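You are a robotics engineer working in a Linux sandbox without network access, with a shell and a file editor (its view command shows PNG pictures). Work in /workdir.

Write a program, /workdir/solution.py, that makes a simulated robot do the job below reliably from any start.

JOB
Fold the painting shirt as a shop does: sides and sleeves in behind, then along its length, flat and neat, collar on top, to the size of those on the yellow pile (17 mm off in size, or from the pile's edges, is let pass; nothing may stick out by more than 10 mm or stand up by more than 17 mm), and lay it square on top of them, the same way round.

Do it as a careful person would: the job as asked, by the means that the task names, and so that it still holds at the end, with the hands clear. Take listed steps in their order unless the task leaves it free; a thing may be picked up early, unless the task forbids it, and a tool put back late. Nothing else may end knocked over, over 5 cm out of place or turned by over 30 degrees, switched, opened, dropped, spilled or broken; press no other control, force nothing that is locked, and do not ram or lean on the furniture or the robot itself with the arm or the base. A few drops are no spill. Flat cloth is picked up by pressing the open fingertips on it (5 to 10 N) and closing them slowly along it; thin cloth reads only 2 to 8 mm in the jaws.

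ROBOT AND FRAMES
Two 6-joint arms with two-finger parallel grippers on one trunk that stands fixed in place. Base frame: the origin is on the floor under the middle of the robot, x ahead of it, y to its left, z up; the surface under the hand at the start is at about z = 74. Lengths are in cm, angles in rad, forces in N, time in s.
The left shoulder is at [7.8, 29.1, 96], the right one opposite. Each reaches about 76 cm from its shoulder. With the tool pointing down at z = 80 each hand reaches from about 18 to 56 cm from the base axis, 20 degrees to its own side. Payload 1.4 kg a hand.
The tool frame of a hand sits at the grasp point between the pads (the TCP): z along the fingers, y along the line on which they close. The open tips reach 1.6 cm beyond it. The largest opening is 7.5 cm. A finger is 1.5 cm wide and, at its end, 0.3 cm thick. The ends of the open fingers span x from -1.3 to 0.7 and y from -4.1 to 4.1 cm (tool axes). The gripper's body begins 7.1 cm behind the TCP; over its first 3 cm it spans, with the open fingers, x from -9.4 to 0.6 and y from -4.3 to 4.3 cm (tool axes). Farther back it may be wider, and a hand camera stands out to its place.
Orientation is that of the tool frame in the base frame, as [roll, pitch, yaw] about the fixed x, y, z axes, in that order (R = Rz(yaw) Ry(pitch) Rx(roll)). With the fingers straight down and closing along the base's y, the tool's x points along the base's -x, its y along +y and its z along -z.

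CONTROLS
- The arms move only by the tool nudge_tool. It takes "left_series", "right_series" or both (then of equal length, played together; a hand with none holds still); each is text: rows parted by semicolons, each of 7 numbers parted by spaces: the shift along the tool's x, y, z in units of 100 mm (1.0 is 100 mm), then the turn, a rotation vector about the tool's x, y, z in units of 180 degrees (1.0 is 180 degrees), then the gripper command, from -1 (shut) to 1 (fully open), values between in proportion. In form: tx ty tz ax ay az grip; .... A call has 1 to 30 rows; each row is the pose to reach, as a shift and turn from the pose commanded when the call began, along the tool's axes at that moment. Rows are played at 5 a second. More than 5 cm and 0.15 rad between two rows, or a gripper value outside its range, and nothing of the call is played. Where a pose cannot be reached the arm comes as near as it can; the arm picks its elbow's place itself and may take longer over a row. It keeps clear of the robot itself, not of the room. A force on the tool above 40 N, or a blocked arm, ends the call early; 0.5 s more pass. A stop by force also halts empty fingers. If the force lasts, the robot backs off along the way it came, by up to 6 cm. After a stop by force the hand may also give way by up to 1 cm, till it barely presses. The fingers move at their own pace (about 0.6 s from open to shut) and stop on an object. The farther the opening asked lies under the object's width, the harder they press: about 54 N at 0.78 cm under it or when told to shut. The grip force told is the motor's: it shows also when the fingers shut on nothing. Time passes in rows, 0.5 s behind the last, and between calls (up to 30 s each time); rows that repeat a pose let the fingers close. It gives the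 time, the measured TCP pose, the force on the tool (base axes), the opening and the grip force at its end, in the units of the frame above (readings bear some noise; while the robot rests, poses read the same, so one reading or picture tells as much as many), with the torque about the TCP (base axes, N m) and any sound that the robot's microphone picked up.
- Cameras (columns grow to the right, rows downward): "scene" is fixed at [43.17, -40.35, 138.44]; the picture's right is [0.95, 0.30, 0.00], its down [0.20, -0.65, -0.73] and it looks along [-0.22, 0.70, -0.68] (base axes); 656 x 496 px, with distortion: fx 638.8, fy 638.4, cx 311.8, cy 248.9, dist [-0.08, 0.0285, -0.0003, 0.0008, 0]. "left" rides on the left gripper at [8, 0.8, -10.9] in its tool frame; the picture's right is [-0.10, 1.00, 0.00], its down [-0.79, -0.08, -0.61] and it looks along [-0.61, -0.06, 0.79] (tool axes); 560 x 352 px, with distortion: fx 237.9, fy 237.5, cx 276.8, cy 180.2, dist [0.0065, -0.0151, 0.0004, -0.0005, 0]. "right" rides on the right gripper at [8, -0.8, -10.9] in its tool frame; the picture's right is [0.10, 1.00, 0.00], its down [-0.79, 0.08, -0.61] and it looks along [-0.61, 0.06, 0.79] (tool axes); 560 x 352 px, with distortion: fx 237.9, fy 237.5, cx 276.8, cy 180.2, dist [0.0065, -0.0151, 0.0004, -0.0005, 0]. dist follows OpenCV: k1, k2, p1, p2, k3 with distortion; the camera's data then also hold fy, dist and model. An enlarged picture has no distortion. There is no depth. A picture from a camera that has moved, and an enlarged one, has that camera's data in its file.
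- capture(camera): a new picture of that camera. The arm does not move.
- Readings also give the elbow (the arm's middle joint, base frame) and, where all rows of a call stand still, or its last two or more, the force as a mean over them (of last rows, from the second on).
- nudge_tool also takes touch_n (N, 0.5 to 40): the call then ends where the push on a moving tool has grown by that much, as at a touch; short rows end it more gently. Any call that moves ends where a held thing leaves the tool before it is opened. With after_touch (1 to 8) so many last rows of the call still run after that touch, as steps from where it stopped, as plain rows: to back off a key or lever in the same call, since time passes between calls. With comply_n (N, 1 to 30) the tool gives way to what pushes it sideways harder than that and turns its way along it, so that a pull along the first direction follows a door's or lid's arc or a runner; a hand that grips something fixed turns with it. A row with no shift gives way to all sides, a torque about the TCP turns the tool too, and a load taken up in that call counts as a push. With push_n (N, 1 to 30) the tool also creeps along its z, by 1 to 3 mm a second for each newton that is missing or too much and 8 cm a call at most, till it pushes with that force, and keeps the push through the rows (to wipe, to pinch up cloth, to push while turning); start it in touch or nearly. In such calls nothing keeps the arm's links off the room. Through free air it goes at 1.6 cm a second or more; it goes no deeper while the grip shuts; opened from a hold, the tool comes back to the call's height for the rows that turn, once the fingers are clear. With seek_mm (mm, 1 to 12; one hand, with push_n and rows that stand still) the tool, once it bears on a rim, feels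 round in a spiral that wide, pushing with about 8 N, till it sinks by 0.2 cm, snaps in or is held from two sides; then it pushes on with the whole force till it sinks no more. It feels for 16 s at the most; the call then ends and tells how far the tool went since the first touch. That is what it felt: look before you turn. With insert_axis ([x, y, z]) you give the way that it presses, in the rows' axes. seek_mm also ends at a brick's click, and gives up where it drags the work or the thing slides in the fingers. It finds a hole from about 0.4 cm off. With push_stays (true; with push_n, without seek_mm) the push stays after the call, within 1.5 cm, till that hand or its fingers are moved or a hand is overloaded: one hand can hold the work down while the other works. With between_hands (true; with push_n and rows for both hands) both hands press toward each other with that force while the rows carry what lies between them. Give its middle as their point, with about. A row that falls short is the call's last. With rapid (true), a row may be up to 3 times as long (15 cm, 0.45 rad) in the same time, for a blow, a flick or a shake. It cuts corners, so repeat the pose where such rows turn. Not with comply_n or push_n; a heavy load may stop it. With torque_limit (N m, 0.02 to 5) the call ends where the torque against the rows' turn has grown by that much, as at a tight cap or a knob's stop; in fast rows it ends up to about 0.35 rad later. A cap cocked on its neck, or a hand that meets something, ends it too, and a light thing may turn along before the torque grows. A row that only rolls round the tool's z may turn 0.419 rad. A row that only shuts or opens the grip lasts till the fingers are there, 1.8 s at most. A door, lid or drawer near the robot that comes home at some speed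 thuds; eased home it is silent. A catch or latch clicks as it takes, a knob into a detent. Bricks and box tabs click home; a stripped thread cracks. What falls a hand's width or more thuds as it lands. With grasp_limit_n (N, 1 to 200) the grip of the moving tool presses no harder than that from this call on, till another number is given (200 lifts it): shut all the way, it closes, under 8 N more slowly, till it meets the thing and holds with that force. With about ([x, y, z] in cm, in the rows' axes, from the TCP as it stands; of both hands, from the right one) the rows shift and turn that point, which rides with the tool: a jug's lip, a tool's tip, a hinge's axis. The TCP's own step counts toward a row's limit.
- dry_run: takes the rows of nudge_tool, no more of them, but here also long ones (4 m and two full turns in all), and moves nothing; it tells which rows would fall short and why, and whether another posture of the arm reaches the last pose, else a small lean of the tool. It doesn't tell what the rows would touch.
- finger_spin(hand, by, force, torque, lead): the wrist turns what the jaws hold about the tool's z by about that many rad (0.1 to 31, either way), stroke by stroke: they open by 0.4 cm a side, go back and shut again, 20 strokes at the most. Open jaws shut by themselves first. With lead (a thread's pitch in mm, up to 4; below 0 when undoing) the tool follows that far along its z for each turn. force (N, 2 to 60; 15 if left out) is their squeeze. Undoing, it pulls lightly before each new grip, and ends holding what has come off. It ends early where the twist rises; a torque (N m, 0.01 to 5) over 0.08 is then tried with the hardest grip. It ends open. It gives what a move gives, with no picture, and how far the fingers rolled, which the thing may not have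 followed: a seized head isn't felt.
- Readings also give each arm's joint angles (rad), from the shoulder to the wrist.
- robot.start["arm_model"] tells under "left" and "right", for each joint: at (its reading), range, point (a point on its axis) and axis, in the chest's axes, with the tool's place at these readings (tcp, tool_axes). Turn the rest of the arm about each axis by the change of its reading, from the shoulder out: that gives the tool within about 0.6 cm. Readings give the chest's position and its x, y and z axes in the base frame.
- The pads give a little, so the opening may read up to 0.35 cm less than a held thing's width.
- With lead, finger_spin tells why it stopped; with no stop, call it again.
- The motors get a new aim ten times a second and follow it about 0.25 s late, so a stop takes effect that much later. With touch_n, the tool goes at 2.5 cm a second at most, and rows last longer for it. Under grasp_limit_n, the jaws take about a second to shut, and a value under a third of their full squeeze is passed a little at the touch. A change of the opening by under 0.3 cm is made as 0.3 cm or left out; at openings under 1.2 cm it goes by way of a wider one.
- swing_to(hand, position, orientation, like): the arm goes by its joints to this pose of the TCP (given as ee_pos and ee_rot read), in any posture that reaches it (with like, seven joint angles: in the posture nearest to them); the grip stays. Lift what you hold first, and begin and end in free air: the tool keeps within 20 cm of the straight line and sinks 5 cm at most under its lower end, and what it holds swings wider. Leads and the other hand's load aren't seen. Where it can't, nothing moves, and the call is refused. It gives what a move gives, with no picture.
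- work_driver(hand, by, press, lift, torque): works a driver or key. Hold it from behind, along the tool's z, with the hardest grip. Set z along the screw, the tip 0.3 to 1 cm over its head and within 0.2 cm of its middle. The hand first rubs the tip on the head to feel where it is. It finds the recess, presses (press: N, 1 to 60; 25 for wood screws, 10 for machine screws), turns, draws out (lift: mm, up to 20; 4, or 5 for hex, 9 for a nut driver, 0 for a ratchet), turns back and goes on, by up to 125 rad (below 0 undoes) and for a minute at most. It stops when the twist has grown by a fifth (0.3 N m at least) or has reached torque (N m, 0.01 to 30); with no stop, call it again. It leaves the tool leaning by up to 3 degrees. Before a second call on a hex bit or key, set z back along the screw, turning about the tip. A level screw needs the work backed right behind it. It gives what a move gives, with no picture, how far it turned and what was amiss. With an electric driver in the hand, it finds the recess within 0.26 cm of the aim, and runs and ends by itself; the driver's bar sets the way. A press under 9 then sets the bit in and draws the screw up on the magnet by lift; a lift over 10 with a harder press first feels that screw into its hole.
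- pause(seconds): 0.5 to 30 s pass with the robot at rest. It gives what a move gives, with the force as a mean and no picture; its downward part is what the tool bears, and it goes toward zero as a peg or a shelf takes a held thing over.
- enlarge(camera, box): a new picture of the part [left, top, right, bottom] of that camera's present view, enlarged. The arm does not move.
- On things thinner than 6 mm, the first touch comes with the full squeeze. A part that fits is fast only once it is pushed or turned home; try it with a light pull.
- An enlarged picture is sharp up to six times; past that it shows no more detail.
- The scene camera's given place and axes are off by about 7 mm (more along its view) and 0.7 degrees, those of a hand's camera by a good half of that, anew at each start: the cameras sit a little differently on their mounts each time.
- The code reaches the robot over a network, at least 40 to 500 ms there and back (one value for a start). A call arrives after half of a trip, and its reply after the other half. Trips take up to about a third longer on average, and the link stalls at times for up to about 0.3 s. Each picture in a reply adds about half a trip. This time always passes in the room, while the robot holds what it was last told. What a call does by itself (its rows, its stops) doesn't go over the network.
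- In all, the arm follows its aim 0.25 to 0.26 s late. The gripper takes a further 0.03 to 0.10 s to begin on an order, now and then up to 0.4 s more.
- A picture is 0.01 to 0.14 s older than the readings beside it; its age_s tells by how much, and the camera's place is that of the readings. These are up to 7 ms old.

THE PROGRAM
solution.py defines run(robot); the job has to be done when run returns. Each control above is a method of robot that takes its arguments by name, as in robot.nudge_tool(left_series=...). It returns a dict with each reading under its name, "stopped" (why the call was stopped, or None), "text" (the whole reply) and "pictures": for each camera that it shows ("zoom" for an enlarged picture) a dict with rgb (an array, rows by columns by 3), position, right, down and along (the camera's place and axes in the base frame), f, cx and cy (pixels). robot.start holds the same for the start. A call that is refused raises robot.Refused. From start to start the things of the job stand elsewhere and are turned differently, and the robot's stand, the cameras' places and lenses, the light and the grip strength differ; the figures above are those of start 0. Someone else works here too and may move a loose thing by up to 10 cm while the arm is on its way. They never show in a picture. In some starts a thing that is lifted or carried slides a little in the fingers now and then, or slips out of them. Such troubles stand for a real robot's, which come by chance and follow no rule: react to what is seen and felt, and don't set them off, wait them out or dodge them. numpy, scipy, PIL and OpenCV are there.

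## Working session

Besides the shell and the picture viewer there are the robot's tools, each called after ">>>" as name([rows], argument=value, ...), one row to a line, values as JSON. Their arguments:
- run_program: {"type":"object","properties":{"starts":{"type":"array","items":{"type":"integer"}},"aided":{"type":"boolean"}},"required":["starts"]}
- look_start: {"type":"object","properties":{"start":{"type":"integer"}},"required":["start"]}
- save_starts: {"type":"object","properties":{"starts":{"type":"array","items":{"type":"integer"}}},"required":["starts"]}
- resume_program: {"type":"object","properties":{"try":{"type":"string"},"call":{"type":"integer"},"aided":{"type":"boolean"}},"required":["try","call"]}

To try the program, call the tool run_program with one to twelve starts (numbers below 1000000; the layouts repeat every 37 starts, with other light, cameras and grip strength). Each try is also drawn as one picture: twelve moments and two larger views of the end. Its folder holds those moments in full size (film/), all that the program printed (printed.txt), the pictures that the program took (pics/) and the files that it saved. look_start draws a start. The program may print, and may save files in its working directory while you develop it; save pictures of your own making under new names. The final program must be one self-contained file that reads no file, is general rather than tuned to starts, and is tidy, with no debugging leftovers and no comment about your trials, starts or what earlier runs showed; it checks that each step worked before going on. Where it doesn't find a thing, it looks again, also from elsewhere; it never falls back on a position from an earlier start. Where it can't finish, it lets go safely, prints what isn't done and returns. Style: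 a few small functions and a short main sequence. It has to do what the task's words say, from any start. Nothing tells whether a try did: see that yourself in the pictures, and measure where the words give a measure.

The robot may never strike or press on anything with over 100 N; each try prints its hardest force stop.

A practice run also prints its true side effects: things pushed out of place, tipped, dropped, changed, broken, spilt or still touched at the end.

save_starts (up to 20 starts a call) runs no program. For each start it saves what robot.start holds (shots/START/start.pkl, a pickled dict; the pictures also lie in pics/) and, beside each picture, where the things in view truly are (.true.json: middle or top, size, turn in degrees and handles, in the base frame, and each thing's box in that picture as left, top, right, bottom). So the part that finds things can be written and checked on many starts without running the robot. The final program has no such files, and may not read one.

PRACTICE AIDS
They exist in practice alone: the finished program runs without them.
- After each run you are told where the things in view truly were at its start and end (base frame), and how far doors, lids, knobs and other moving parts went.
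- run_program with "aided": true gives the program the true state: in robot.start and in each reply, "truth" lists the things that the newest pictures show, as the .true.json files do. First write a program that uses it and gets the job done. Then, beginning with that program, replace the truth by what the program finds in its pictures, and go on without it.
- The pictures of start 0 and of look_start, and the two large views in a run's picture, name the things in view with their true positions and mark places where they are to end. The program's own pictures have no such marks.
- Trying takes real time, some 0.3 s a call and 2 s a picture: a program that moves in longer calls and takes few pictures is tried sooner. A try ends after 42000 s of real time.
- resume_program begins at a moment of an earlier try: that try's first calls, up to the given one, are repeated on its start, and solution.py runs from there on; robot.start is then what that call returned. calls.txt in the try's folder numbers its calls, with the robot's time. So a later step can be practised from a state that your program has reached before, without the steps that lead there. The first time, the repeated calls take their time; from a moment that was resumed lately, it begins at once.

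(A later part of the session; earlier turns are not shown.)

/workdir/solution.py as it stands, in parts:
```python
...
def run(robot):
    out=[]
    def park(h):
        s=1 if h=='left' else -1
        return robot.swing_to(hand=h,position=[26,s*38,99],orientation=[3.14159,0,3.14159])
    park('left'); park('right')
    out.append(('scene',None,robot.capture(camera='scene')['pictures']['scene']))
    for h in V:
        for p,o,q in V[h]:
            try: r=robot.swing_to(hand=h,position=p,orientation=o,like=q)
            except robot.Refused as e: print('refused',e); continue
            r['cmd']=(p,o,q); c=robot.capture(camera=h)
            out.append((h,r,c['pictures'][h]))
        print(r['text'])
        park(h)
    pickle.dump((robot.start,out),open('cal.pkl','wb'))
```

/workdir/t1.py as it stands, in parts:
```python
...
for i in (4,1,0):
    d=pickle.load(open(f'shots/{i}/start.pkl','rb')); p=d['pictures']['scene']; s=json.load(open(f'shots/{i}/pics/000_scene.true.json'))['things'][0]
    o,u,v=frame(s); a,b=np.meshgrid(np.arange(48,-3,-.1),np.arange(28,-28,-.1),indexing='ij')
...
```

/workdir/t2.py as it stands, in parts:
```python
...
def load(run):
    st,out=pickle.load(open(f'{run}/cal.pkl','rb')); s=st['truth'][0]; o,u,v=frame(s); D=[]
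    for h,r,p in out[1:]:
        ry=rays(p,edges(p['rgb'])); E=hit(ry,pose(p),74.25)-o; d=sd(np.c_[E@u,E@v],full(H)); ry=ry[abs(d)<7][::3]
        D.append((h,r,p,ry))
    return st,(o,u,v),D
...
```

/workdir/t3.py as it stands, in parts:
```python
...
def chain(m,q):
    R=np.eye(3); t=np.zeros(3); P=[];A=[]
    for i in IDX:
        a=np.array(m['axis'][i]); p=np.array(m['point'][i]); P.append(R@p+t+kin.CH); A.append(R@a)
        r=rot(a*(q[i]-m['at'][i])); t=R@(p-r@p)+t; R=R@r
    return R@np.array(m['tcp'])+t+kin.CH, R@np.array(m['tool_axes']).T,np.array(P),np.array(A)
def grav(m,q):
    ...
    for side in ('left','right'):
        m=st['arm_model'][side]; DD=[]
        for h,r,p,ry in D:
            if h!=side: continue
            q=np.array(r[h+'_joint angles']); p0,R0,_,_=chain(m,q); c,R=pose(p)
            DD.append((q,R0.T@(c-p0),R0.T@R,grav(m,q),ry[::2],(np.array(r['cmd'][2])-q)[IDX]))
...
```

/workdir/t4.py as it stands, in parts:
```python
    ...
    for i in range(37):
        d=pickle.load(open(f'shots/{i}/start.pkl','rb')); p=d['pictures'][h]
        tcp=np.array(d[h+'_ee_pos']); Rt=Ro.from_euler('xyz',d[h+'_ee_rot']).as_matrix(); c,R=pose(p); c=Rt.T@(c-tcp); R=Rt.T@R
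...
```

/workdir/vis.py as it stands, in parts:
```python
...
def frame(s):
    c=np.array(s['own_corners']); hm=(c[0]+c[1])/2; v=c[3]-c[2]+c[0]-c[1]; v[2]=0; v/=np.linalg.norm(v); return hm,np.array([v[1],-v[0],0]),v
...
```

View /workdir/pics/m.png

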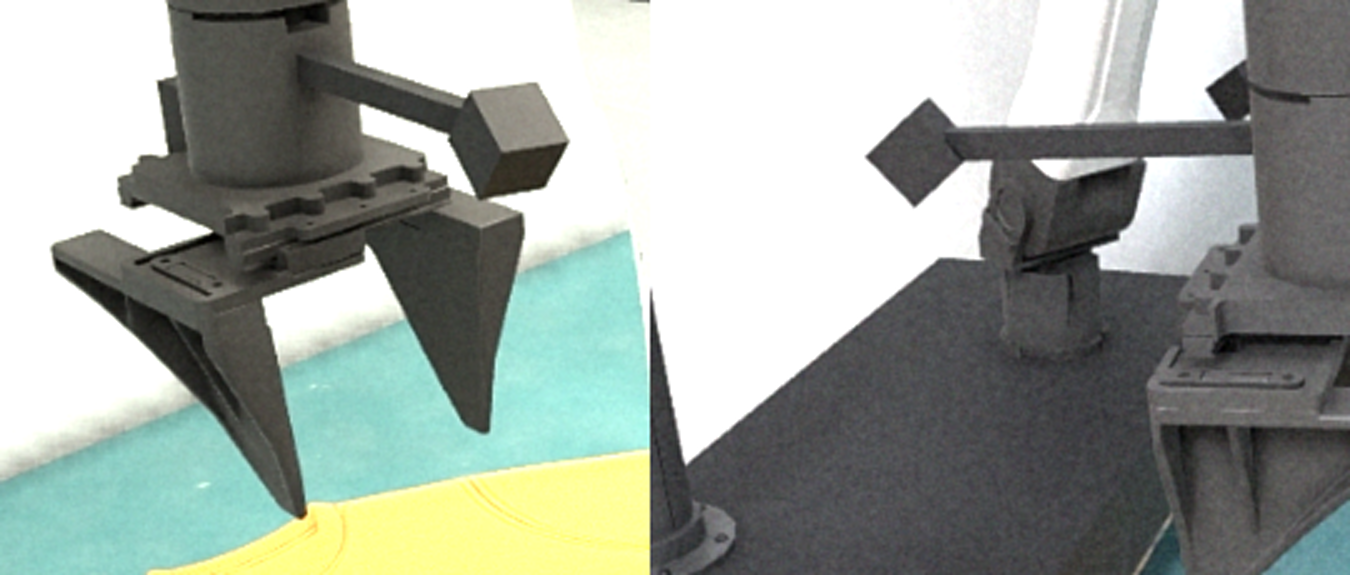

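```bash
cd /workdir; mkdir -p src; cat > src/core.py <<'E'
import cv2
import numpy as np
from scipy import ndimage as ndi
from scipy.optimize import least_squares
from scipy.spatial.transform import Rotation

TABLE = 74.0
CLOTH = 74.25
UP = np.array([0.0, 0.0, 1.0])
TIP = np.array([0.2, 0.0, 1.6])     # between the fingertips, in tool axes
OPEN = 7.5
JOINTS = [0, 1, 3, 4, 5, 6]
# Half outline of the spread shirt: (from the hem, from the centre line).
HALF = np.array([(0, 16.65), (26.4, 16.65), (24.8, 20.7), (33.9, 26.1), (41, 14.5),
                 (44.2, 6.4), (45.2, 5.4), (44, 3.5), (43.5, 0)])
OUTLINE = np.r_[HALF, (HALF[:-1] * [1, -1])[::-1]]


class Failed(Exception):
    """A step could not be done."""


# ---------------------------------------------------------------- geometry

def turn(vector):
    return cv2.Rodrigues(np.asarray(vector, float))[0]


def turn_vector(matrix):
    return Rotation.from_matrix(matrix).as_rotvec()


def unit(vector):
    return vector / np.linalg.norm(vector)


def heading(angle):
    return np.array([np.cos(angle), np.sin(angle), 0.0])


class Frame:
    """A place on the table: u points toward the collar, v to the left of it."""

    def __init__(self, x, y, angle):
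        self.origin = np.array([x, y, TABLE])
        self.angle = angle
        self.u, self.v = heading(angle), heading(angle + np.pi / 2)

    def at(self, a, b, height=0.0):
        return self.origin + a * self.u + b * self.v + height * UP

    def local(self, points):
        return (points - self.origin) @ np.array([self.u, self.v]).T


def outside(points, polygon):
    """Signed distance of each point from a clockwise polygon; outside is positive."""
    sides = np.roll(polygon, -1, 0) - polygon
    rel = points[:, None] - polygon
    share = np.clip((rel * sides).sum(2) / (sides * sides).sum(1), 0, 1)
    gap = rel - share[..., None] * sides
    length = np.linalg.norm(gap, axis=2)
    i, k = np.arange(len(points)), length.argmin(1)
    return length[i, k] * np.sign(gap[i, k, 1] * sides[k, 0] - gap[i, k, 0] * sides[k, 1])


# -------------------------------------------------------------------- arms

class Arm:
    """Kinematics of one arm, with the errors of its joints and of its camera's mount."""

    def __init__(self, name, start):
        model = start["arm_model"][name]
        self.name, self.side = name, 1 if name == "left" else -1
        chest = np.array(start["chest position"])
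        self.zero = np.array(model["at"])[JOINTS]
        self.low, self.high = np.array(model["range"])[JOINTS].T
        self.points = np.array(model["point"])[JOINTS] + chest
        self.axes = np.array([unit(a) for a in np.array(model["axis"])[JOINTS]])
        self.tool = Rotation.from_matrix(np.array(model["tool_axes"]).T).as_matrix()
        self.tip = np.array(model["tcp"]) + chest + self.tool @ TIP
        self.offset, self.mount = np.zeros(6), np.zeros(6)
        self.read(start)
        self.aim, self.opening = self.joints, OPEN
        tip, axes = self.forward(self.joints)
        eye, view = given_pose(start["pictures"][name])
        self.eye, self.view = axes.T @ (eye - tip), axes.T @ view

    def read(self, reply):
        self.joints = np.array(reply[self.name + "_joint angles"])[JOINTS]
        self.force = np.array(reply[self.name + "_ft_force"])
        self.width = reply[self.name + "_grip_width"]

    def chain(self, joints):
        rot, shift, points, axes = np.eye(3), np.zeros(3), [], []
        for point, axis, angle in zip(self.points, self.axes, joints - self.zero):
            points.append(rot @ point + shift)
            axes.append(rot @ axis)
            rot = rot @ turn(axis * angle)
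            shift = points[-1] - rot @ point
        return rot @ self.tip + shift, rot @ self.tool, np.array(points), np.array(axes)

    def forward(self, joints):
        return self.chain(joints)[:2]

    def pose(self):
        """Where the fingertips truly are, and the tool's axes."""
        return self.forward(self.joints + self.offset)

    def aimed(self):
        return self.forward(self.aim + self.offset)

    def camera(self, joints, mount):
        tip, axes = self.forward(joints)
        return tip + axes @ (self.eye + mount[:3]), axes @ turn(mount[3:]) @ self.view

    def solve(self, tip, axes, seed=None, margin=0.02):
        """Joint readings that truly give this pose, or None."""
        if seed is None:
            away = tip - self.points[0]
            seed = np.array([-self.side * np.arctan2(away[1], away[0]), 0.9, 1.4, 0.8, 1.57, 0.0])
            x = self.forward(seed)[1].T @ axes[:, 0]
            seed[5] = -self.side * np.arctan2(x[1], x[0])
        joints = seed
        for _ in range(30):
            joints = np.clip(joints, self.low + margin, self.high - margin)
            at, rot, points, hinges = self.chain(joints + self.offset)
            error = np.r_[tip - at, 20 * turn_vector(axes @ rot.T)]
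            if np.linalg.norm(error) < 0.01:
                return joints
            slope = np.r_[np.cross(hinges, at - points).T, 20 * hinges.T]
            step = np.linalg.solve(slope.T @ slope + 0.5 * np.eye(6), slope.T @ error)
            joints = joints + step / max(1.0, abs(step).max() / 0.5)
        return None

    def solve_view(self, eye, target, roll):
        """Joint readings that put the camera near eye, with target above the fingers."""
        def miss(joints):
            at, view = self.camera(joints + self.offset, self.mount)
            sight = view @ unit(np.array([0, -0.36, 1.0]))
            return np.r_[at - eye, 100 * (sight - unit(target - at)), 4 * (joints[5] - roll)]
        seed = np.array([0.3, 0.3, 1.4, 1.2, 1.5, roll])
        return least_squares(miss, seed, bounds=(self.low + 0.06, self.high - 0.06), max_nfev=25).x


def hand_axes(yaw, lean=0.0, tilt=0.0):
    """Fingers down, the camera looking along yaw; leant that way, then tilted to its left."""
    return turn(UP * yaw) @ turn([tilt, 0, 0]) @ turn([0, -lean, 0]) @ np.diag([-1.0, 1.0, -1.0])


class Rig:
    """Both arms, moved by the true poses of their fingertips."""

    def __init__(self, robot):
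        self.robot = robot
        self.left, self.right = self.arms = [Arm(name, robot.start) for name in ("left", "right")]

    def take(self, reply, moved):
        for arm in self.arms:
            arm.read(reply)
        self.t = reply["t"]  #DEBUG
        if reply["stopped"] or "out of reach" in reply["text"]:
            print("STOP", reply["text"])  #DEBUG
            for arm in moved:
                arm.aim = arm.joints
            raise Failed("a move ended early: %s" % (reply["stopped"] or "out of reach"))

    def swing(self, arm, joints):
        tip, axes = arm.forward(joints)
        reply = self.robot.swing_to(
            hand=arm.name, position=(tip - axes @ TIP).tolist(),
            orientation=Rotation.from_matrix(axes).as_euler("xyz").tolist(),
            like=np.insert(joints, 2, 0.0).tolist())
        arm.aim = joints
        self.take(reply, [arm])

    def park(self, arm):
        self.swing(arm, arm.solve(np.array([28.0, 36.0 * arm.side, 97.0]), hand_axes(0, 0.2)))

    def series(self, arm, rows):
        tip0, axes0 = arm.forward(arm.aim)
        text = []
        for joints, opening in rows:
            tip, axes = arm.forward(joints)
            shift = axes0.T @ (tip - axes @ TIP - tip0) + TIP
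            row = [*shift / 10, *turn_vector(axes0.T @ axes) / np.pi, 2 * opening / OPEN - 1]
            text.append(" ".join("%.5f" % value for value in row))
        return "; ".join(text)

    def move(self, paths, step=3.0, **options):
        """Play {arm: [(tip, axes, opening), ...]}; the arms pass their waypoints together."""
        rows = {arm: [(arm.aim, arm.opening)] for arm in paths}
        last = {arm: (*arm.aimed(), arm.opening) for arm in paths}
        for waypoints in zip(*paths.values()):
            legs = [(arm, last[arm], to, turn_vector(to[1] @ last[arm][1].T))
                    for arm, to in zip(paths, waypoints)]
            count = 1 + int(max(max(np.linalg.norm(to[0] - at[0]) / step, np.linalg.norm(spin) / 0.13)
                                for _, at, to, spin in legs))
            for arm, at, to, spin in legs:
                for share in np.arange(1, count + 1) / count:
                    tip = at[0] + share * (to[0] - at[0])
                    joints = arm.solve(tip, turn(share * spin) @ at[1], rows[arm][-1][0], 0.005)
                    if joints is None:
                        raise Failed("the %s hand can't reach %s" % (arm.name, tip.round()))
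                    rows[arm].append((joints, at[2] + share * (to[2] - at[2])))
                last[arm] = to
        for first in range(1, len(rows[arm]), 30):
            part = {arm: rows[arm][first:first + 30] for arm in paths}
            series = {arm.name + "_series": self.series(arm, part[arm]) for arm in paths}
            reply = self.robot.nudge_tool(**series, **options)
            for arm in paths:
                arm.aim, arm.opening = part[arm][-1]
            self.take(reply, paths)

    def picture(self, name):
        return self.robot.capture(camera=name)["pictures"][name]


# ------------------------------------------------------------------ vision

def given_pose(picture):
    axes = np.array([picture["right"], picture["down"], picture["along"]]).T
    return np.array(picture["position"], float), Rotation.from_matrix(axes).as_matrix()


def rays(picture, pixels):
    if not len(pixels):
        return np.zeros((0, 3))
    lens = np.array([[picture["f"], 0, picture["cx"]],
                     [0, picture.get("fy", picture["f"]), picture["cy"]], [0, 0, 1]])
    flat = cv2.undistortPoints(np.asarray(pixels, float).reshape(-1, 1, 2), lens,
                               np.array(picture.get("dist", np.zeros(5)), float))[:, 0]
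    return np.c_[flat, np.ones(len(flat))]


def on_plane(sights, camera, height):
    eye, view = camera
    world = sights @ view.T
    return eye + world * ((height - eye[2]) / np.minimum(world[:, 2], -1e-3))[:, None]


def colours(picture):
    """Masks of the yellow cloth and of the table, and how yellow each pixel is."""
    red, green, blue = cv2.split(cv2.GaussianBlur(picture["rgb"].astype(np.float32), (0, 0), 0.8))
    warmth = (red - blue) / (red + blue + 10)
    cloth = ndi.binary_dilation((warmth > 0.2) & (green > 1.3 * blue), iterations=2) & (warmth > 0.1)
    table = (red < 0.85 * green) & (red < 0.85 * blue) & (green > 35)
    return ndi.binary_opening(cloth, iterations=2), table, red - blue


def edge_sights(picture):
    """Lines of sight to where yellow cloth borders on the table."""
    cloth, table, yellow = colours(picture)
    row, col = np.nonzero(cloth & ~ndi.binary_erosion(cloth, border_value=1))
    slope = np.gradient(cv2.GaussianBlur(cloth.astype(np.float32), (0, 0), 2))
    out = -np.array([slope[0][row, col], slope[1][row, col]])
    out /= np.linalg.norm(out, axis=0) + 1e-9
    at = np.array([row, col], float)
    keep = np.all([ndi.map_coordinates(table, at + d * out, order=0) for d in (4, 6)], axis=0)
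    at, out = at[:, keep], out[:, keep]
    across = at[..., None] + out[..., None] * np.arange(-3, 3.1, 0.5)
    level = ndi.map_coordinates(yellow, across, order=1, mode="nearest")
    level = np.clip((level - level[:, -1:]) / (level[:, :1] - level[:, -1:] + 1e-6), 0, 1)
    return rays(picture, (at + (level.sum(1) / 2 - 3.25) * out)[::-1].T)


def fingertip_sights(pictures):
    """Lines of sight to the two open fingertips: what stays grey in all of a hand's pictures."""
    colour = np.mean([np.ptp(p["rgb"].astype(np.float32), axis=2) for p in pictures], axis=0)
    colour = cv2.GaussianBlur(colour, (0, 0), 0.7)
    cx, cy, f = (pictures[0][key] for key in ("cx", "cy", "f"))
    tips = []
    for side in (-1, 1):
        left, top = int(cx + side * 0.27 * f) - 35, int(cy - 0.13 * f) - 35
        window = colour[top:top + 80, left:left + 70]
        labels = ndi.label(window < (np.median(window[:10]) + np.percentile(window, 5)) / 2)[0]
        row, col = np.nonzero(labels == np.bincount(labels[-1])[1:].argmax() + 1)
        tips.append((left + col[row <= row.min() + 2].mean(), top + row.min() - 0.5))
    return rays(pictures[0], tips)


def rough_shirt(points):
    """The frame (origin in the middle of the hem) whose outline meets the most edge points."""
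    size = 200
    cells = np.round(points[:, :2] + [40, 100]).astype(int)
    cells = cells[((cells >= 0) & (cells < size)).all(1)]
    empty = np.ones((size, size), bool)
    empty[cells[:, 0], cells[:, 1]] = False
    near = np.exp(-(ndi.distance_transform_edt(empty) / 2.0) ** 2).astype(np.float32)
    best = []
    for angle in np.radians(np.arange(-180, 180, 4)):
        corners = OUTLINE @ turn(UP * angle)[:2, :2].T + 50
        stencil = cv2.polylines(np.zeros((101, 101), np.float32),
                                [np.int32(corners[:, ::-1].round())], True, 1.0)
        score = cv2.filter2D(near, -1, stencil / stencil.sum(), borderType=cv2.BORDER_CONSTANT)
        x, y = np.unravel_index(score.argmax(), score.shape)
        best.append((score.max(), x - 40.0, y - 100.0, angle))
    return Frame(*max(best)[1:])


def outline_miss(sights, camera, frame):
    """How far each line of sight misses the spread shirt's outline, in hand-camera pixels."""
    points = on_plane(sights, camera, CLOTH)
    return outside(frame.local(points), OUTLINE) * 240 / np.linalg.norm(points - camera[0], axis=1)


def thin(items, count):
    return items[::max(1, len(items) // count)]


def calibrate(rig, shirt):
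    """Look at the shirt from many postures; fit its place and the errors of both arms."""
    views, tips = [], []
    for arm in rig.arms:
        pictures = []
        for back, out, up, roll in ((20, 16, 40, -1.5), (6, 8, 36, -1.7), (20, 6, 30, -0.4),
                                    (22, -4, 34, 0.7), (10, 0, 26, 0.9), (2, 4, 34, 1.7),
                                    (18, 14, 44, 1.6)):
            middle = shirt.at(23, 0)
            eye = middle + [-back, out * arm.side, up]
            try:
                rig.swing(arm, arm.solve_view(eye, middle, roll))
            except rig.robot.Refused as e:
                print("refused", e)  #DEBUG
                continue
            pictures.append(rig.picture(arm.name))
            views.append((arm, arm.joints, edge_sights(pictures[-1])))
        tips.append(fingertip_sights(pictures))
        rig.park(arm)
    scene = rig.picture("scene")
    rig.cal = (views, tips, scene, shirt)  #DEBUG
    return fit_errors(rig, views, tips, scene, shirt)


def fit_errors(rig, views, tips, scene, shirt):
    degree = np.radians(1)
    mount_spread = np.r_[[0.3] * 3, [0.4 * degree] * 3]
    play = degree * np.array([0.15, 0.2, 0.2, 0.4, 0.4, 0.7])
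    spread = np.r_[50, 50, 1, np.tile(np.r_[degree * np.array([1.2, 1, 1.5, 2.5, 2, 2]), mount_spread], 2),
                   1.7 * mount_spread, np.tile(play, len(views))]
    guess = np.zeros(len(spread))
    guess[:3] = *shirt.origin[:2], shirt.angle
    eye, view = given_pose(scene)

    def near(sights, camera):
        return thin(sights[abs(outline_miss(sights, camera, shirt)) < 40], 60)

    def scene_term(x, sights=near(edge_sights(scene), (eye, view))):
        return 2 * outline_miss(sights, (eye + x[3:6], turn(x[6:]) @ view), Frame(*x[:3]))

    def view_term(arm, joints, sights):
        sights = near(sights, arm.camera(joints + arm.offset, arm.mount))
        return lambda x: outline_miss(sights, arm.camera(joints + x[3:9] + x[15:], x[9:15]), Frame(*x[:3]))

    def tip_term(arm, sights):
        def miss(x):
            seen = (np.array([[0.3, -3.9, 0], [0.3, 3.9, 0]]) - arm.eye - x[:3]) @ turn(x[3:]) @ arm.view
            return 240 * (seen[:, :2] / seen[:, 2:] - sights[:, :2]).ravel()
        return miss

    terms = [(np.r_[0:3, 27:33], scene_term)]
    for i, (arm, joints, sights) in enumerate(views):
        first = 3 + 12 * rig.arms.index(arm)
        terms.append((np.r_[0:3, first:first + 12, 33 + 6 * i:39 + 6 * i], view_term(arm, joints, sights)))
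    for i, arm in enumerate(rig.arms):
        terms.append((np.r_[9 + 12 * i:15 + 12 * i], tip_term(arm, tips[i])))
    x = robust_fit(terms, guess, spread, (20, 10, 5, 3, 2, 1, 1, 1))
    for arm, errors in zip(rig.arms, x[3:27].reshape(2, 12)):
        arm.offset, arm.mount = errors[:6], errors[6:]
        print(arm.name, np.degrees(arm.offset).round(1), arm.mount[:3].round(2), np.degrees(arm.mount[3:]).round(1))  #DEBUG
    rig.scene = eye + x[27:30], turn(x[30:33]) @ view
    print("miss", np.round([np.median(abs(f(x[i]))) for i, f in terms], 1))  #DEBUG
    return Frame(*x[:3])


def robust_fit(terms, guess, spread, scales):
    """Gauss-Newton over terms (indices, function), held to guess by spread; outliers fade out."""
    x = np.array(guess, float)
    for scale in scales:
        normal, pull = np.eye(len(x)), (guess - x) / spread
        for index, function in terms:
            miss = function(x[index])
            slope = np.array([function(x[index] + nudge) - miss
                              for nudge in np.diag(spread[index] * 1e-5)]) / 1e-5
            weighted = slope / (1 + (miss / scale) ** 2) / scale ** 2
            normal[np.ix_(index, index)] += weighted @ slope.T
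            pull[index] -= weighted @ miss
        x += spread * np.linalg.solve(normal, pull)
    return x


def find_shirt(rig):
    points = [on_plane(edge_sights(p), given_pose(p), CLOTH) for p in rig.robot.start["pictures"].values()]
    for arm in rig.arms:
        rig.park(arm)
    return calibrate(rig, rough_shirt(np.concatenate(points)))
E
cat > src/dbg.py <<'E'


import pickle, time
def true_frame(truth):
    s=[t for t in truth if t['name']=='painting shirt'][0]
    c=np.array(s['own_corners']); hm=(c[0]+c[1])/2; v=c[3]-c[2]+c[0]-c[1]
    return Frame(hm[0],hm[1],np.arctan2(-v[0],v[1]))
E
cat > src/e1.py <<'E'

def run(robot):
    rig=Rig(robot); T=true_frame(robot.start['truth']); t=time.process_time()
    S=find_shirt(rig)
    print('cpu %.1f'%(time.process_time()-t),'err',(S.at(22,0)-T.at(22,0)).round(2),np.degrees(S.angle-T.angle).round(1))
    # touch the bare table beside the shirt
    for arm,P,yaw,lean in ((rig.left,S.at(8,23),0,0.1),(rig.left,S.at(42,27),0,.7),(rig.right,S.at(42,-25),0.2,.7)):
        R=hand_axes(yaw,lean)
        try:
            rig.move({arm:[(P+8*UP,R,4),(P+1.5*UP,R,4)]},step=4.5); o=[]
            for z in (.8,.4,0,-.4,-.8,-1.2):
                rig.move({arm:[(P+z*UP,R,4)]}); o.append('%.1f:%.2f/%.0f'%(z,arm.pose()[0][2]-TABLE,arm.force[2]))
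            print(arm.name,P.round(),*o,(arm.pose()[0]-P).round(1))
            rig.move({arm:[(P+12*UP,R,4)]})
        except Failed as e: print(e)
E
cat src/core.py src/dbg.py src/e1.py > solution.py
cat > t5.py <<'E'
from solution import *
import json
class Rb: pass
for i in range(37):
    r=Rb(); r.start=pickle.load(open(f'shots/{i}/start.pkl','rb')); rig=Rig(r); T=true_frame(json.load(open(f'shots/{i}/pics/000_scene.true.json'))['things'])
    S=rough_shirt(np.concatenate([on_plane(edge_sights(p), given_pose(p), CLOTH) for p in r.start["pictures"].values()]))
    print(i,(S.at(22,0)-T.at(22,0))[:2].round(1),np.degrees(S.angle-T.angle).round(),end='; ')
for a in rig.arms:
    for yaw in (-1.2,0,1.2): print(a.solve(np.array([35,20*a.side,76.]),hand_axes(yaw,.2)))
print(hand_axes(0,.3)[:,2],hand_axes(0,0,.3)[:,2])
E
python3 t5.py
```

```text
0 [-0.6 -0.5] 1.0; 1 [0.1 2.6] 3.0; 2 [1.5 0.2] 1.0; 3 [-1.4 -1.8] -3.0; 4 [0.5 0.4] 3.0; 5 [0.4 0.3] 4.0; 6 [1.3 0.5] 2.0; 7 [ 0.7 -0.6] -0.0; 8 [-0.7  0.6] 2.0; 9 [-1.7  0.4] 5.0; 10 [-1.7 -0.2] 1.0; 11 [-0.7 -0.4] -4.0; 12 [0.7 1.3] 0.0; 13 [-0.  -1.4] -1.0; 14 [-0.2  1.3] -3.0; 15 [-0.9  0.5] -4.0; 16 [-0.8 -1.1] -1.0; 17 [ 0.1 -0.7] -2.0; 18 [-0.2 -1.3] -1.0; 19 [-1.   0.3] 0.0; 20 [-0.  0.] 4.0; 21 [-0.4 -0.1] -0.0; 22 [ 1.  -0.6] -2.0; 23 [-1.2 -0.9] 4.0; 24 [-2.2  2.1] 3.0; 25 [-0.4 -0.2] 0.0; 26 [-0.3 -0.6] -0.0; 27 [-0.8 -0.7] -1.0; 28 [-0.9  0.6] -4.0; 29 [-1.3 -1.1] -1.0; 30 [0.8 1.1] -2.0; 31 [0.1 0.2] -1.0; 32 [ 1.2 -2.9] -3.0; 33 [-0.7  0.6] -1.0; 34 [-2.2 -0.8] 3.0; 35 [ 1.8 -1.2] -4.0; 36 [0.1 1.8] 6.0; [ 0.3533597   0.41475222  2.19330925  0.39985875  1.42147705 -0.8366669 ]
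[0.32245614 0.41218642 2.201226   0.33807221 1.63386406 0.31643056]
[0.30289767 0.4226354  2.17698781 0.52807747 1.77038691 1.50150699]
[0.30349171 0.42267761 2.17705142 0.52823697 1.77046635 1.50211883]
[0.32310887 0.41226839 2.20123774 0.33812251 1.63405592 0.31707797]
[ 0.35409877  0.41474658  2.19341226  0.39974042  1.42160543 -0.83590706]
[ 0.29552021  0.         -0.95533649] [ 0.          0.29552021 -0.95533649]
```

>>> run_program(starts=[20,22,23,31,34,9], aided=true)

```text
start 20: the program ran to its end; ended at 55 s after 57 calls; force stops 0; side effects: none; picture: runs/006_start20/film.png
truly, at the start (base frame, cm): painting shirt middle [42.2, 13.9, 74.2], its own corners (two of the hem, then the upper outer ends) [[20.3, 32.2, 74.2], [17.9, -1.0, 74.2], [51.8, -12.1, 74.3], [55.5, 38.2, 74.3]], the middle of its top edge [62.4, 12.4, 74.2], 100% lying open; folded painting shirt middle [36.1, -37.0, 77.1], turned -87.0 degrees; folded painting shirt middle [37.2, -36.4, 75.0], turned -90.0 degrees
truly, at the end (base frame, cm): painting shirt middle [42.2, 13.9, 74.2], its own corners (two of the hem, then the upper outer ends) [[20.3, 32.2, 74.2], [17.9, -1.0, 74.2], [51.8, -12.1, 74.3], [55.5, 38.2, 74.3]], the middle of its top edge [62.4, 12.4, 74.2], 100% lying open; folded painting shirt middle [37.2, -36.4, 75.0], turned -90.0 degrees; folded painting shirt middle [36.1, -37.0, 77.1], turned -87.0 degrees
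left [ 0.3  0.3 -0.1 -1.   0.1 -2.4] [-0.33  0.34  0.07] [-0.5  0.6 -0. ]
right [-1.9  1.7 -1.5  3.3 -0.9  1.6] [ 0.67  0.07 -0.18] [ 0.2  0.1 -0. ]
miss [0.6 0.2 0.4 0.2 0.3 0.4 0.3 0.2 0.3 0.3 0.5 0.3 0.3 0.5 0.2 0.5 0.5]
cpu 1.3 err [ 0.29 -0.07  0.  ] -0.4
left [29. 38. 74.] 0.8:0.96/3 0.4:0.51/3 0.0:0.11/2 -0.4:-0.15/11 -0.8:-0.22/26 -1.2:-0.56/30 [-0.5 -0.3 -0.6]
left [63. 39. 74.] 0.8:1.00/3 0.4:0.63/3 0.0:0.21/4 -0.4:0.02/10 -0.8:-0.04/16 -1.2:-0.23/23 [-0.3  0.  -0.2]
right [ 59. -13.  74.] 0.8:0.97/3 0.4:0.63/3 0.0:0.18/2 -0.4:-0.19/4 -0.8:-0.32/12 -1.2:-0.48/21 [-0.3 -0.  -0.5]

start 22: the program ran to its end; ended at 67 s after 52 calls; force stops 1, the hardest at 42 N; side effects: none; picture: runs/006_start22/film.png
truly, at the start (base frame, cm): painting shirt middle [45.9, 0.9, 74.2], its own corners (two of the hem, then the upper outer ends) [[20.2, 13.3, 74.2], [26.0, -19.5, 74.2], [61.5, -22.0, 74.3], [52.9, 27.7, 74.3]], the middle of its top edge [65.9, 4.4, 74.2], 100% lying open; folded painting shirt middle [32.9, -40.6, 77.1], turned -112.0 degrees; folded painting shirt middle [33.8, -40.2, 75.0], turned -115.0 degrees
truly, at the end (base frame, cm): painting shirt middle [45.9, 0.9, 74.2], its own corners (two of the hem, then the upper outer ends) [[20.2, 13.3, 74.2], [26.0, -19.5, 74.2], [61.5, -22.0, 74.3], [52.9, 27.7, 74.3]], the middle of its top edge [65.9, 4.4, 74.2], 100% lying open; folded painting shirt middle [33.8, -40.2, 75.0], turned -115.0 degrees; folded painting shirt middle [32.9, -40.6, 77.1], turned -112.0 degrees
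left [-0.8  0.2 -0.1  3.3  0.5  1.2] [-0.19  0.1   0.17] [ 0.   0.7 -0.1]
right [ 1.2  0.2 -0.4  0.9 -0.2  0.5] [-0.22  0.3  -0.37] [ 0.1  0.9 -0.1]
miss [0.8 0.3 0.2 0.1 0.3 0.3 0.4 0.2 0.2 0.2 0.2 0.5 0.4 0.2 0.4 1.6 0.4]
cpu 1.3 err [-0.86  0.69  0.  ] 0.9
STOP t: 44.4
left_ee_pos: [27.06, 20.48, 76.49]
left_ee_rot: [-3.11, 0.15, 3.103]
left_ft_force: [-1.7, 0.4, 2.6]
left_wrist_torque: [-0.04, 0.08, -0.06]
left_grip_width: 4.0
left_finger_force: 0.1
left_joint angles: [0.375, 0.267, 0.0, 2.498, 0.225, 1.59, 0.335]
left_elbow: [14.32, 26.7, 121.51]
left hand out of reach, approached as far as the arm can: row 1 (row 1: the arm would meet the robot's body; short by 0.4 cm and 0.0 rad)
right_ee_pos: [28.12, -35.95, 98.58]
right_ee_rot: [3.136, 0.207, 3.136]
right_ft_force: [4.7, -0.6, 2.9]
right_wrist_torque: [0.03, -0.07, -0.04]
right_grip_width: 7.5
right_finger_force: 0.1
right_joint angles: [-0.257, -0.187, 0.0, 1.955, 1.173, 1.515, -0.246]
right_elbow: [3.19, -29.31, 121.9]
left joints allow a turn about the tool's z of: [2.269, -1.745]
chest position: [-0.0, -0.0, 96.0]
chest axes: [[1.0, 0.0, 0.0], [0.0, 1.0, 0.0], [0.0, 0.0, 1.0]]
a move ended early: out of reach
STOP t: 54.3
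left_ee_pos: [58.52, 30.91, 76.43]
left_ee_rot: [3.14, 0.747, 3.105]
left_ft_force: [-7.6, 0.4, 9.2]
left_wrist_torque: [-0.14, 0.13, -0.08]
left_grip_width: 3.98
left_finger_force: 0.0
left_joint angles: [-0.026, 0.805, 0.0, 1.759, -0.169, 1.531, -0.045]
left_elbow: [27.0, 30.61, 114.29]
right_ee_pos: [28.13, -35.95, 98.57]
right_ee_rot: [3.135, 0.208, 3.136]
right_ft_force: [0.1, -0.7, 0.1]
right_wrist_torque: [-0.01, -0.01, -0.04]
right_grip_width: 7.5
right_finger_force: 0.1
right_joint angles: [-0.257, -0.187, 0.0, 1.955, 1.173, 1.513, -0.246]
right_elbow: [3.19, -29.31, 121.9]
left joints allow a turn about the tool's z of: [1.92, -2.094]
chest position: [-0.05, -0.0, 96.0]
chest axes: [[1.0, -0.0001, 0.0004], [0.0001, 1.0, 0.0001], [-0.0004, -0.0001, 1.0]]
stops so far: 1, the hardest at 42 N
stopped in row 1 (left hand): the force on the tool passed its limit at 42 N (the readings are from after the stop); the commanded pose is now the measured one
a move ended early: stopped in row 1 (left hand): the force on the tool passed its limit at 42 N (the readings are from after the stop); the commanded pose is now the measured one
right [ 68. -19.  74.] 0.8:1.35/3 0.4:0.79/3 0.0:0.61/4 -0.4:0.27/6 -0.8:0.20/10 -1.2:0.08/16 [0.4 0.1 0.1]

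start 23: the program ran to its end; ended at 64 s after 53 calls; force stops 0; side effects: none; picture: runs/006_start23/film.png
truly, at the start (base frame, cm): painting shirt middle [43.9, 2.6, 74.2], its own corners (two of the hem, then the upper outer ends) [[18.6, 15.8, 74.2], [23.3, -17.1, 74.2], [58.8, -20.8, 74.3], [51.7, 29.2, 74.3]], the middle of its top edge [64.0, 5.5, 74.2], 100% lying open; folded painting shirt middle [31.0, -32.4, 77.1], turned -90.0 degrees; folded painting shirt middle [32.0, -32.1, 75.0], turned -92.0 degrees
truly, at the end (base frame, cm): painting shirt middle [43.9, 2.6, 74.2], its own corners (two of the hem, then the upper outer ends) [[18.6, 15.8, 74.2], [23.3, -17.1, 74.2], [58.8, -20.8, 74.3], [51.7, 29.2, 74.3]], the middle of its top edge [64.0, 5.5, 74.2], 100% lying open; folded painting shirt middle [32.0, -32.1, 75.0], turned -92.0 degrees; folded painting shirt middle [31.0, -32.4, 77.1], turned -90.0 degrees
left [ 0.5  0.5 -1.3 -0.9 -0.3 -0.2] [ 0.66 -0.3  -0.37] [-0.1  0.6  0. ]
right [-1.9  0.3 -0.1  0.1 -1.8  1.2] [-0.34  0.25 -0.1 ] [ 0.1  0.3 -0.1]
miss [0.4 0.3 0.2 0.1 0.2 0.2 0.1 0.3 0.1 0.2 0.3 0.4 0.3 0.1 0.1 0.5 2.9]
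cpu 1.3 err [ 0.79 -0.45  0.  ] -0.5
STOP t: 41.2
left_ee_pos: [25.39, 23.47, 76.19]
left_ee_rot: [3.133, 0.066, -3.136]
left_ft_force: [0.2, 0.8, 2.2]
left_wrist_torque: [-0.03, 0.07, -0.03]
left_grip_width: 3.95
left_finger_force: 0.0
left_joint angles: [0.286, 0.274, 0.0, 2.519, 0.288, 1.599, 0.291]
left_elbow: [14.81, 27.4, 121.41]
left hand out of reach, approached as far as the arm can: row 1 (row 1: the arm would meet the robot's body; short by 0.4 cm and 0.0 rad)
right_ee_pos: [27.95, -35.88, 98.58]
right_ee_rot: [3.133, 0.204, 3.133]
right_ft_force: [-3.2, 1.7, -3.5]
right_wrist_torque: [0.03, -0.03, -0.07]
right_grip_width: 7.5
right_finger_force: 0.0
right_joint angles: [-0.258, -0.188, 0.0, 1.957, 1.178, 1.513, -0.244]
right_elbow: [3.1, -29.2, 121.9]
left joints allow a turn about the tool's z of: [2.094, -1.745]
chest position: [0.0, -0.01, 96.01]
chest axes: [[1.0, 0.0, 0.0], [0.0, 1.0, 0.0], [0.0, 0.0, 1.0]]
a move ended early: out of reach
left [60. 31. 74.] 0.8:1.10/3 0.4:0.83/4 0.0:0.31/3 -0.4:0.17/8 -0.8:0.06/16 -1.2:-0.12/24 [-0.   0.3 -0.1]
right [ 67. -20.  74.] 0.8:1.01/2 0.4:0.58/3 0.0:0.23/3 -0.4:0.12/8 -0.8:-0.09/12 -1.2:-0.19/19 [-0.2  0.  -0.2]

start 31: the program ran to its end; ended at 50 s after 55 calls; force stops 2, the hardest at 44 N; side effects: none; picture: runs/006_start31/film.png
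truly, at the start (base frame, cm): painting shirt middle [46.0, 4.4, 74.2], its own corners (two of the hem, then the upper outer ends) [[21.5, 19.0, 74.2], [24.4, -14.2, 74.2], [59.6, -19.8, 74.3], [55.3, 30.5, 74.3]], the middle of its top edge [66.2, 6.1, 74.2], 100% lying open; folded painting shirt middle [37.5, -32.8, 77.1], turned -84.0 degrees; folded painting shirt middle [38.7, -32.0, 75.0], turned -87.0 degrees
truly, at the end (base frame, cm): painting shirt middle [46.0, 4.4, 74.2], its own corners (two of the hem, then the upper outer ends) [[21.5, 19.0, 74.2], [24.4, -14.2, 74.2], [59.6, -19.8, 74.3], [55.3, 30.5, 74.3]], the middle of its top edge [66.2, 6.1, 74.2], 100% lying open; folded painting shirt middle [37.5, -32.8, 77.1], turned -84.0 degrees; folded painting shirt middle [38.7, -32.0, 75.0], turned -87.0 degrees
3 0.1 0.1 0.2 0.1 0.2 0.4 0.2 0.2 0.3 0.2]
cpu 1.3 err [-0.03  0.59  0.  ] 0.9
STOP t: 32.9
left_ee_pos: [28.92, 25.42, 75.53]
left_ee_rot: [-3.1, 0.111, 3.131]
left_ft_force: [0.3, -2.3, 22.7]
left_wrist_torque: [0.48, 0.14, -0.07]
left_grip_width: 3.98
left_finger_force: 0.0
left_joint angles: [0.152, 0.342, 0.0, 2.45, 0.232, 1.546, 0.141]
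left_elbow: [16.68, 28.41, 120.9]
right_ee_pos: [28.15, -35.87, 98.62]
right_ee_rot: [3.133, 0.21, 3.133]
right_ft_force: [0.1, -0.4, 0.2]
right_wrist_torque: [-0.02, -0.01, 0.0]
right_grip_width: 7.5
right_finger_force: 0.2
right_joint angles: [-0.257, -0.187, 0.0, 1.955, 1.173, 1.511, -0.243]
right_elbow: [3.19, -29.3, 121.89]
left joints allow a turn about the tool's z of: [2.269, -1.92]
chest position: [-0.03, -0.03, 96.02]
chest axes: [[1.0, 0.0, 0.0002], [0.0, 1.0, 0.0002], [-0.0002, -0.0002, 1.0]]
stops so far: 1, the hardest at 44 N
stopped in row 1 (left hand): the force on the tool passed its limit at 44 N (the readings are from after the stop); the commanded pose is now the measured one
a move ended early: stopped in row 1 (left hand): the force on the tool passed its limit at 44 N (the readings are from after the stop); the commanded pose is now the measured one
STOP t: 40.5
left_ee_pos: [60.95, 32.93, 75.95]
left_ee_rot: [-3.117, 0.702, 3.131]
left_ft_force: [-9.1, -1.4, 16.6]
left_wrist_torque: [0.33, 0.21, 0.18]
left_grip_width: 4.0
left_finger_force: 0.0
left_joint angles: [-0.072, 0.906, 0.0, 1.55, -0.012, 1.492, -0.063]
left_elbow: [28.68, 31.6, 112.31]
right_ee_pos: [28.16, -35.84, 98.62]
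right_ee_rot: [3.133, 0.21, 3.134]
right_ft_force: [-0.5, -0.6, -0.2]
right_wrist_torque: [-0.01, 0.02, 0.03]
right_grip_width: 7.5
right_finger_force: 0.0
right_joint angles: [-0.255, -0.187, 0.0, 1.953, 1.173, 1.511, -0.243]
right_elbow: [3.19, -29.3, 121.89]
left joints allow a turn about the tool's z of: [1.92, -2.094]
chest position: [-0.05, -0.02, 96.01]
chest axes: [[1.0, 0.0, 0.0005], [0.0, 1.0, 0.0002], [-0.0005, -0.0002, 1.0]]
stops so far: 2, the hardest at 44 N
stopped in row 1 (left hand): the force on the tool passed its limit at 43 N (the readings are from after the stop); the commanded pose is now the measured one
a move ended early: stopped in row 1 (left hand): the force on the tool passed its limit at 43 N (the readings are from after the stop); the commanded pose is now the measured one
right [ 67. -18.  74.] 0.8:1.56/2 0.4:1.25/3 0.0:0.66/3 -0.4:0.20/4 -0.8:0.09/9 -1.2:-0.03/12 [ 0.3  0.1 -0. ]

start 34: the program ran to its end; ended at 42 s after 41 calls; force stops 1, the hardest at 40 N; side effects: none; picture: runs/006_start34/film.png
truly, at the start (base frame, cm): painting shirt middle [43.5, 11.2, 74.2], its own corners (two of the hem, then the upper outer ends) [[17.1, 22.0, 74.2], [24.8, -10.4, 74.2], [60.5, -10.8, 74.3], [48.8, 38.4, 74.3]], the middle of its top edge [63.2, 15.8, 74.2], 100% lying open; folded painting shirt middle [34.5, -37.1, 77.1], turned -106.0 degrees; folded painting shirt middle [35.5, -37.1, 75.0], turned -108.0 degrees
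truly, at the end (base frame, cm): painting shirt middle [43.5, 11.2, 74.2], its own corners (two of the hem, then the upper outer ends) [[17.1, 22.0, 74.2], [24.8, -10.4, 74.2], [60.5, -10.8, 74.3], [48.8, 38.4, 74.3]], the middle of its top edge [63.2, 15.8, 74.2], 100% lying open; folded painting shirt middle [34.5, -37.1, 77.1], turned -106.0 degrees; folded painting shirt middle [35.5, -37.1, 75.0], turned -108.0 degrees
left [ 0.7  0.1 -0.8 -2.1  0.6 -3.7] [0.04 0.06 0.11] [0.1 0.2 0.1]
right [-0.  -0.2  0.1 -1.9  0.2  0.8] [ 0.22  0.15 -0.15] [ 0.1  0.1 -0.1]
miss [0.2 0.2 0.2 0.5 0.3 0.2 0.6 0.1 0.1 0.2 0.1 0.4 0.5 0.1 0.1 3.1 0.2]
cpu 1.3 err [1.07 0.08 0.  ] 0.3
STOP t: 33.0
left_ee_pos: [23.42, 30.75, 85.7]
left_ee_rot: [-3.133, 0.066, -3.107]
left_ft_force: [1.7, 2.4, 4.1]
left_wrist_torque: [-0.13, 0.37, -0.19]
left_grip_width: 4.02
left_finger_force: 0.1
left_joint angles: [-0.051, -0.147, 0.0, 2.461, 0.763, 1.56, -0.014]
left_elbow: [4.1, 29.89, 122.1]
left hand out of reach, approached as far as the arm can: row 4 (row 4: the arm would meet the robot's body; short by 2.3 cm and 0.017 rad)
right_ee_pos: [28.1, -35.89, 98.58]
right_ee_rot: [3.133, 0.208, 3.135]
right_ft_force: [1.8, -1.1, 0.7]
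right_wrist_torque: [0.05, -0.07, -0.05]
right_grip_width: 7.51
right_finger_force: 0.0
right_joint angles: [-0.257, -0.185, 0.0, 1.955, 1.175, 1.511, -0.244]
right_elbow: [3.19, -29.29, 121.9]
left joints allow a turn about the tool's z of: [2.269, -2.269]
chest position: [0.01, -0.02, 96.01]
chest axes: [[1.0, 0.0, 0.0], [0.0, 1.0, 0.0], [0.0, 0.0, 1.0]]
a move ended early: out of reach
STOP t: 41.5
left_ee_pos: [54.16, 42.4, 74.79]
left_ee_rot: [-3.058, 0.649, -2.997]
left_ft_force: [-6.2, -1.8, 9.4]
left_wrist_torque: [0.31, -0.08, 0.08]
left_grip_width: 4.02
left_finger_force: 0.1
left_joint angles: [-0.3, 0.806, 0.0, 1.78, -0.079, 1.393, -0.126]
left_elbow: [26.1, 36.21, 114.31]
right_ee_pos: [28.11, -35.86, 98.58]
right_ee_rot: [3.131, 0.208, 3.135]
right_ft_force: [1.1, -0.3, -1.1]
right_wrist_torque: [0.02, -0.01, -0.02]
right_grip_width: 7.51
right_finger_force: 0.0
right_joint angles: [-0.257, -0.185, 0.0, 1.955, 1.175, 1.511, -0.244]
right_elbow: [3.19, -29.29, 121.9]
left joints allow a turn about the tool's z of: [1.92, -2.269]
chest position: [-0.02, -0.02, 96.01]
chest axes: [[1.0, 0.0, 0.0004], [0.0, 1.0, 0.0002], [-0.0004, -0.0002, 1.0]]
stops so far: 1, the hardest at 40 N
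stopped in row 1 (left hand): the force on the tool passed its limit at 40 N (the readings are from after the stop); the commanded pose is now the measured one
a move ended early: stopped in row 1 (left hand): the force on the tool passed its limit at 40 N (the readings are from after the stop); the commanded pose is now the measured one
the right hand can't reach [69. -9. 82.]

start 9: the program ran to its end; ended at 71 s after 57 calls; force stops 0; side effects: none; picture: runs/006_start9/film.png
truly, at the start (base frame, cm): painting shirt middle [44.8, 6.5, 74.2], its own corners (two of the hem, then the upper outer ends) [[23.1, 25.0, 74.2], [20.4, -8.2, 74.2], [54.2, -19.5, 74.3], [58.3, 30.8, 74.3]], the middle of its top edge [65.0, 4.9, 74.2], 100% lying open; folded painting shirt middle [33.3, -33.7, 77.1], turned -81.0 degrees; folded painting shirt middle [34.4, -32.6, 75.0], turned -84.0 degrees
truly, at the end (base frame, cm): painting shirt middle [44.8, 6.5, 74.2], its own corners (two of the hem, then the upper outer ends) [[23.1, 25.0, 74.2], [20.4, -8.2, 74.2], [54.2, -19.5, 74.3], [58.3, 30.8, 74.3]], the middle of its top edge [65.0, 4.9, 74.2], 100% lying open; folded painting shirt middle [33.3, -33.7, 77.1], turned -81.0 degrees; folded painting shirt middle [34.4, -32.6, 75.0], turned -84.0 degrees
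left [-2.2  0.3  0.6  4.6  0.6  0.8] [-0.08 -0.17  0.53] [-0.3  0.3 -0.1]
right [ 1.1  0.1  0.8 -0.7 -0.4  3.5] [-0.23  0.06 -0.25] [0.1 0.2 0.2]
miss [0.4 0.1 0.3 0.2 0.3 0.4 0.4 0.4 0.1 0.3 0.3 0.3 0.3 0.4 0.2 1.5 0.7]
cpu 1.3 err [-0.98  1.35  0.  ] 2.0
left [30. 32. 74.] 0.8:1.11/2 0.4:0.60/2 0.0:0.16/3 -0.4:-0.04/19 -0.8:-0.19/30 -1.2:-0.49/37 [-0.6 -0.  -0.5]
left [64. 34. 74.] 0.8:1.09/3 0.4:0.66/3 0.0:0.45/6 -0.4:0.26/13 -0.8:0.16/19 -1.2:0.02/25 [-0.2 -0.1  0. ]
right [ 62. -18.  74.] 0.8:1.01/2 0.4:0.69/3 0.0:0.19/3 -0.4:-0.15/2 -0.8:-0.29/10 -1.2:-0.44/17 [-0.1 -0.1 -0.4]
```

```bash
cd /workdir; cat > src/e2.py <<'E'

import re
def run(robot):
    rig=Rig(robot); f=open('out.txt','w')
    for a in rig.arms: rig.park(a)
    arm=rig.right
    def rows(arm,poses):
        t0,a0=arm.forward(arm.aim)
        return '; '.join(' '.join('%.5f'%v for v in [*(a0.T@(t-a@TIP-t0)+TIP)/10,*turn_vector(a0.T@a)/np.pi,0]) for t,a in poses)
    for y,z,yaw,lean,tilt in [(y,74,0,0,0) for y in (-55,-48,-44,-40,-30,-15,0)]+[(-15,z,0,0,0) for z in (66,70,78,82,86)]+[(-30,z,0,0,0) for z in (78,82,86,95)]+[(-15,74,0,l,0) for l in (-.5,-.25,.25,.5,.7)]+[(y,z,w,0,t) for y in (-40,-25) for z in (74,79) for w in (1.3,-1.57) for t in (0,-.4*np.sign(w),-.7*np.sign(w))]:
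        xs=np.arange(40,10,-1.)
        r=robot.dry_run(right_series=rows(arm,[(np.array([x,y,z]),hand_axes(yaw,lean,tilt)) for x in xs]))
        m=re.search(r'row (\d+): ([^;]*)',r['text'])
        print((y,z,yaw,lean,round(tilt,1)),(xs[int(m[1])-1],m[2]) if m else r['text'][:200],file=f)
    print(r['text'][:900],file=f)
    rig.swing(rig.right,rig.right.solve(np.array([40,-14,80.]),hand_axes(0)))
    rig.swing(rig.left,rig.left.solve_view(np.array([38,22,92.]),np.array([38,-14,90.]),-.3))
    rig.picture('left'); rig.picture('scene'); f.close()
E
cat src/core.py src/dbg.py src/e2.py > solution.py
```

```text
(no output)
```

>>> run_program(starts=[26], aided=true)

```text
start 26: the program ran to its end; ended at 12 s after 51 calls; force stops 0; side effects: none; picture: runs/007_start26/film.png
truly, at the start (base frame, cm): painting shirt middle [43.3, 2.0, 74.2], its own corners (two of the hem, then the upper outer ends) [[21.4, 20.2, 74.2], [19.1, -13.0, 74.2], [53.0, -24.0, 74.3], [56.5, 26.3, 74.3]], the middle of its top edge [63.5, 0.5, 74.2], 100% lying open; folded painting shirt middle [31.2, -41.9, 77.1], turned -75.0 degrees; folded painting shirt middle [32.2, -40.7, 75.0], turned -78.0 degrees
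truly, at the end (base frame, cm): painting shirt middle [43.3, 2.0, 74.2], its own corners (two of the hem, then the upper outer ends) [[21.4, 20.2, 74.2], [19.1, -13.0, 74.2], [53.0, -24.0, 74.3], [56.5, 26.3, 74.3]], the middle of its top edge [63.5, 0.5, 74.2], 100% lying open; folded painting shirt middle [32.2, -40.7, 75.0], turned -78.0 degrees; folded painting shirt middle [31.2, -41.9, 77.1], turned -75.0 degrees
```

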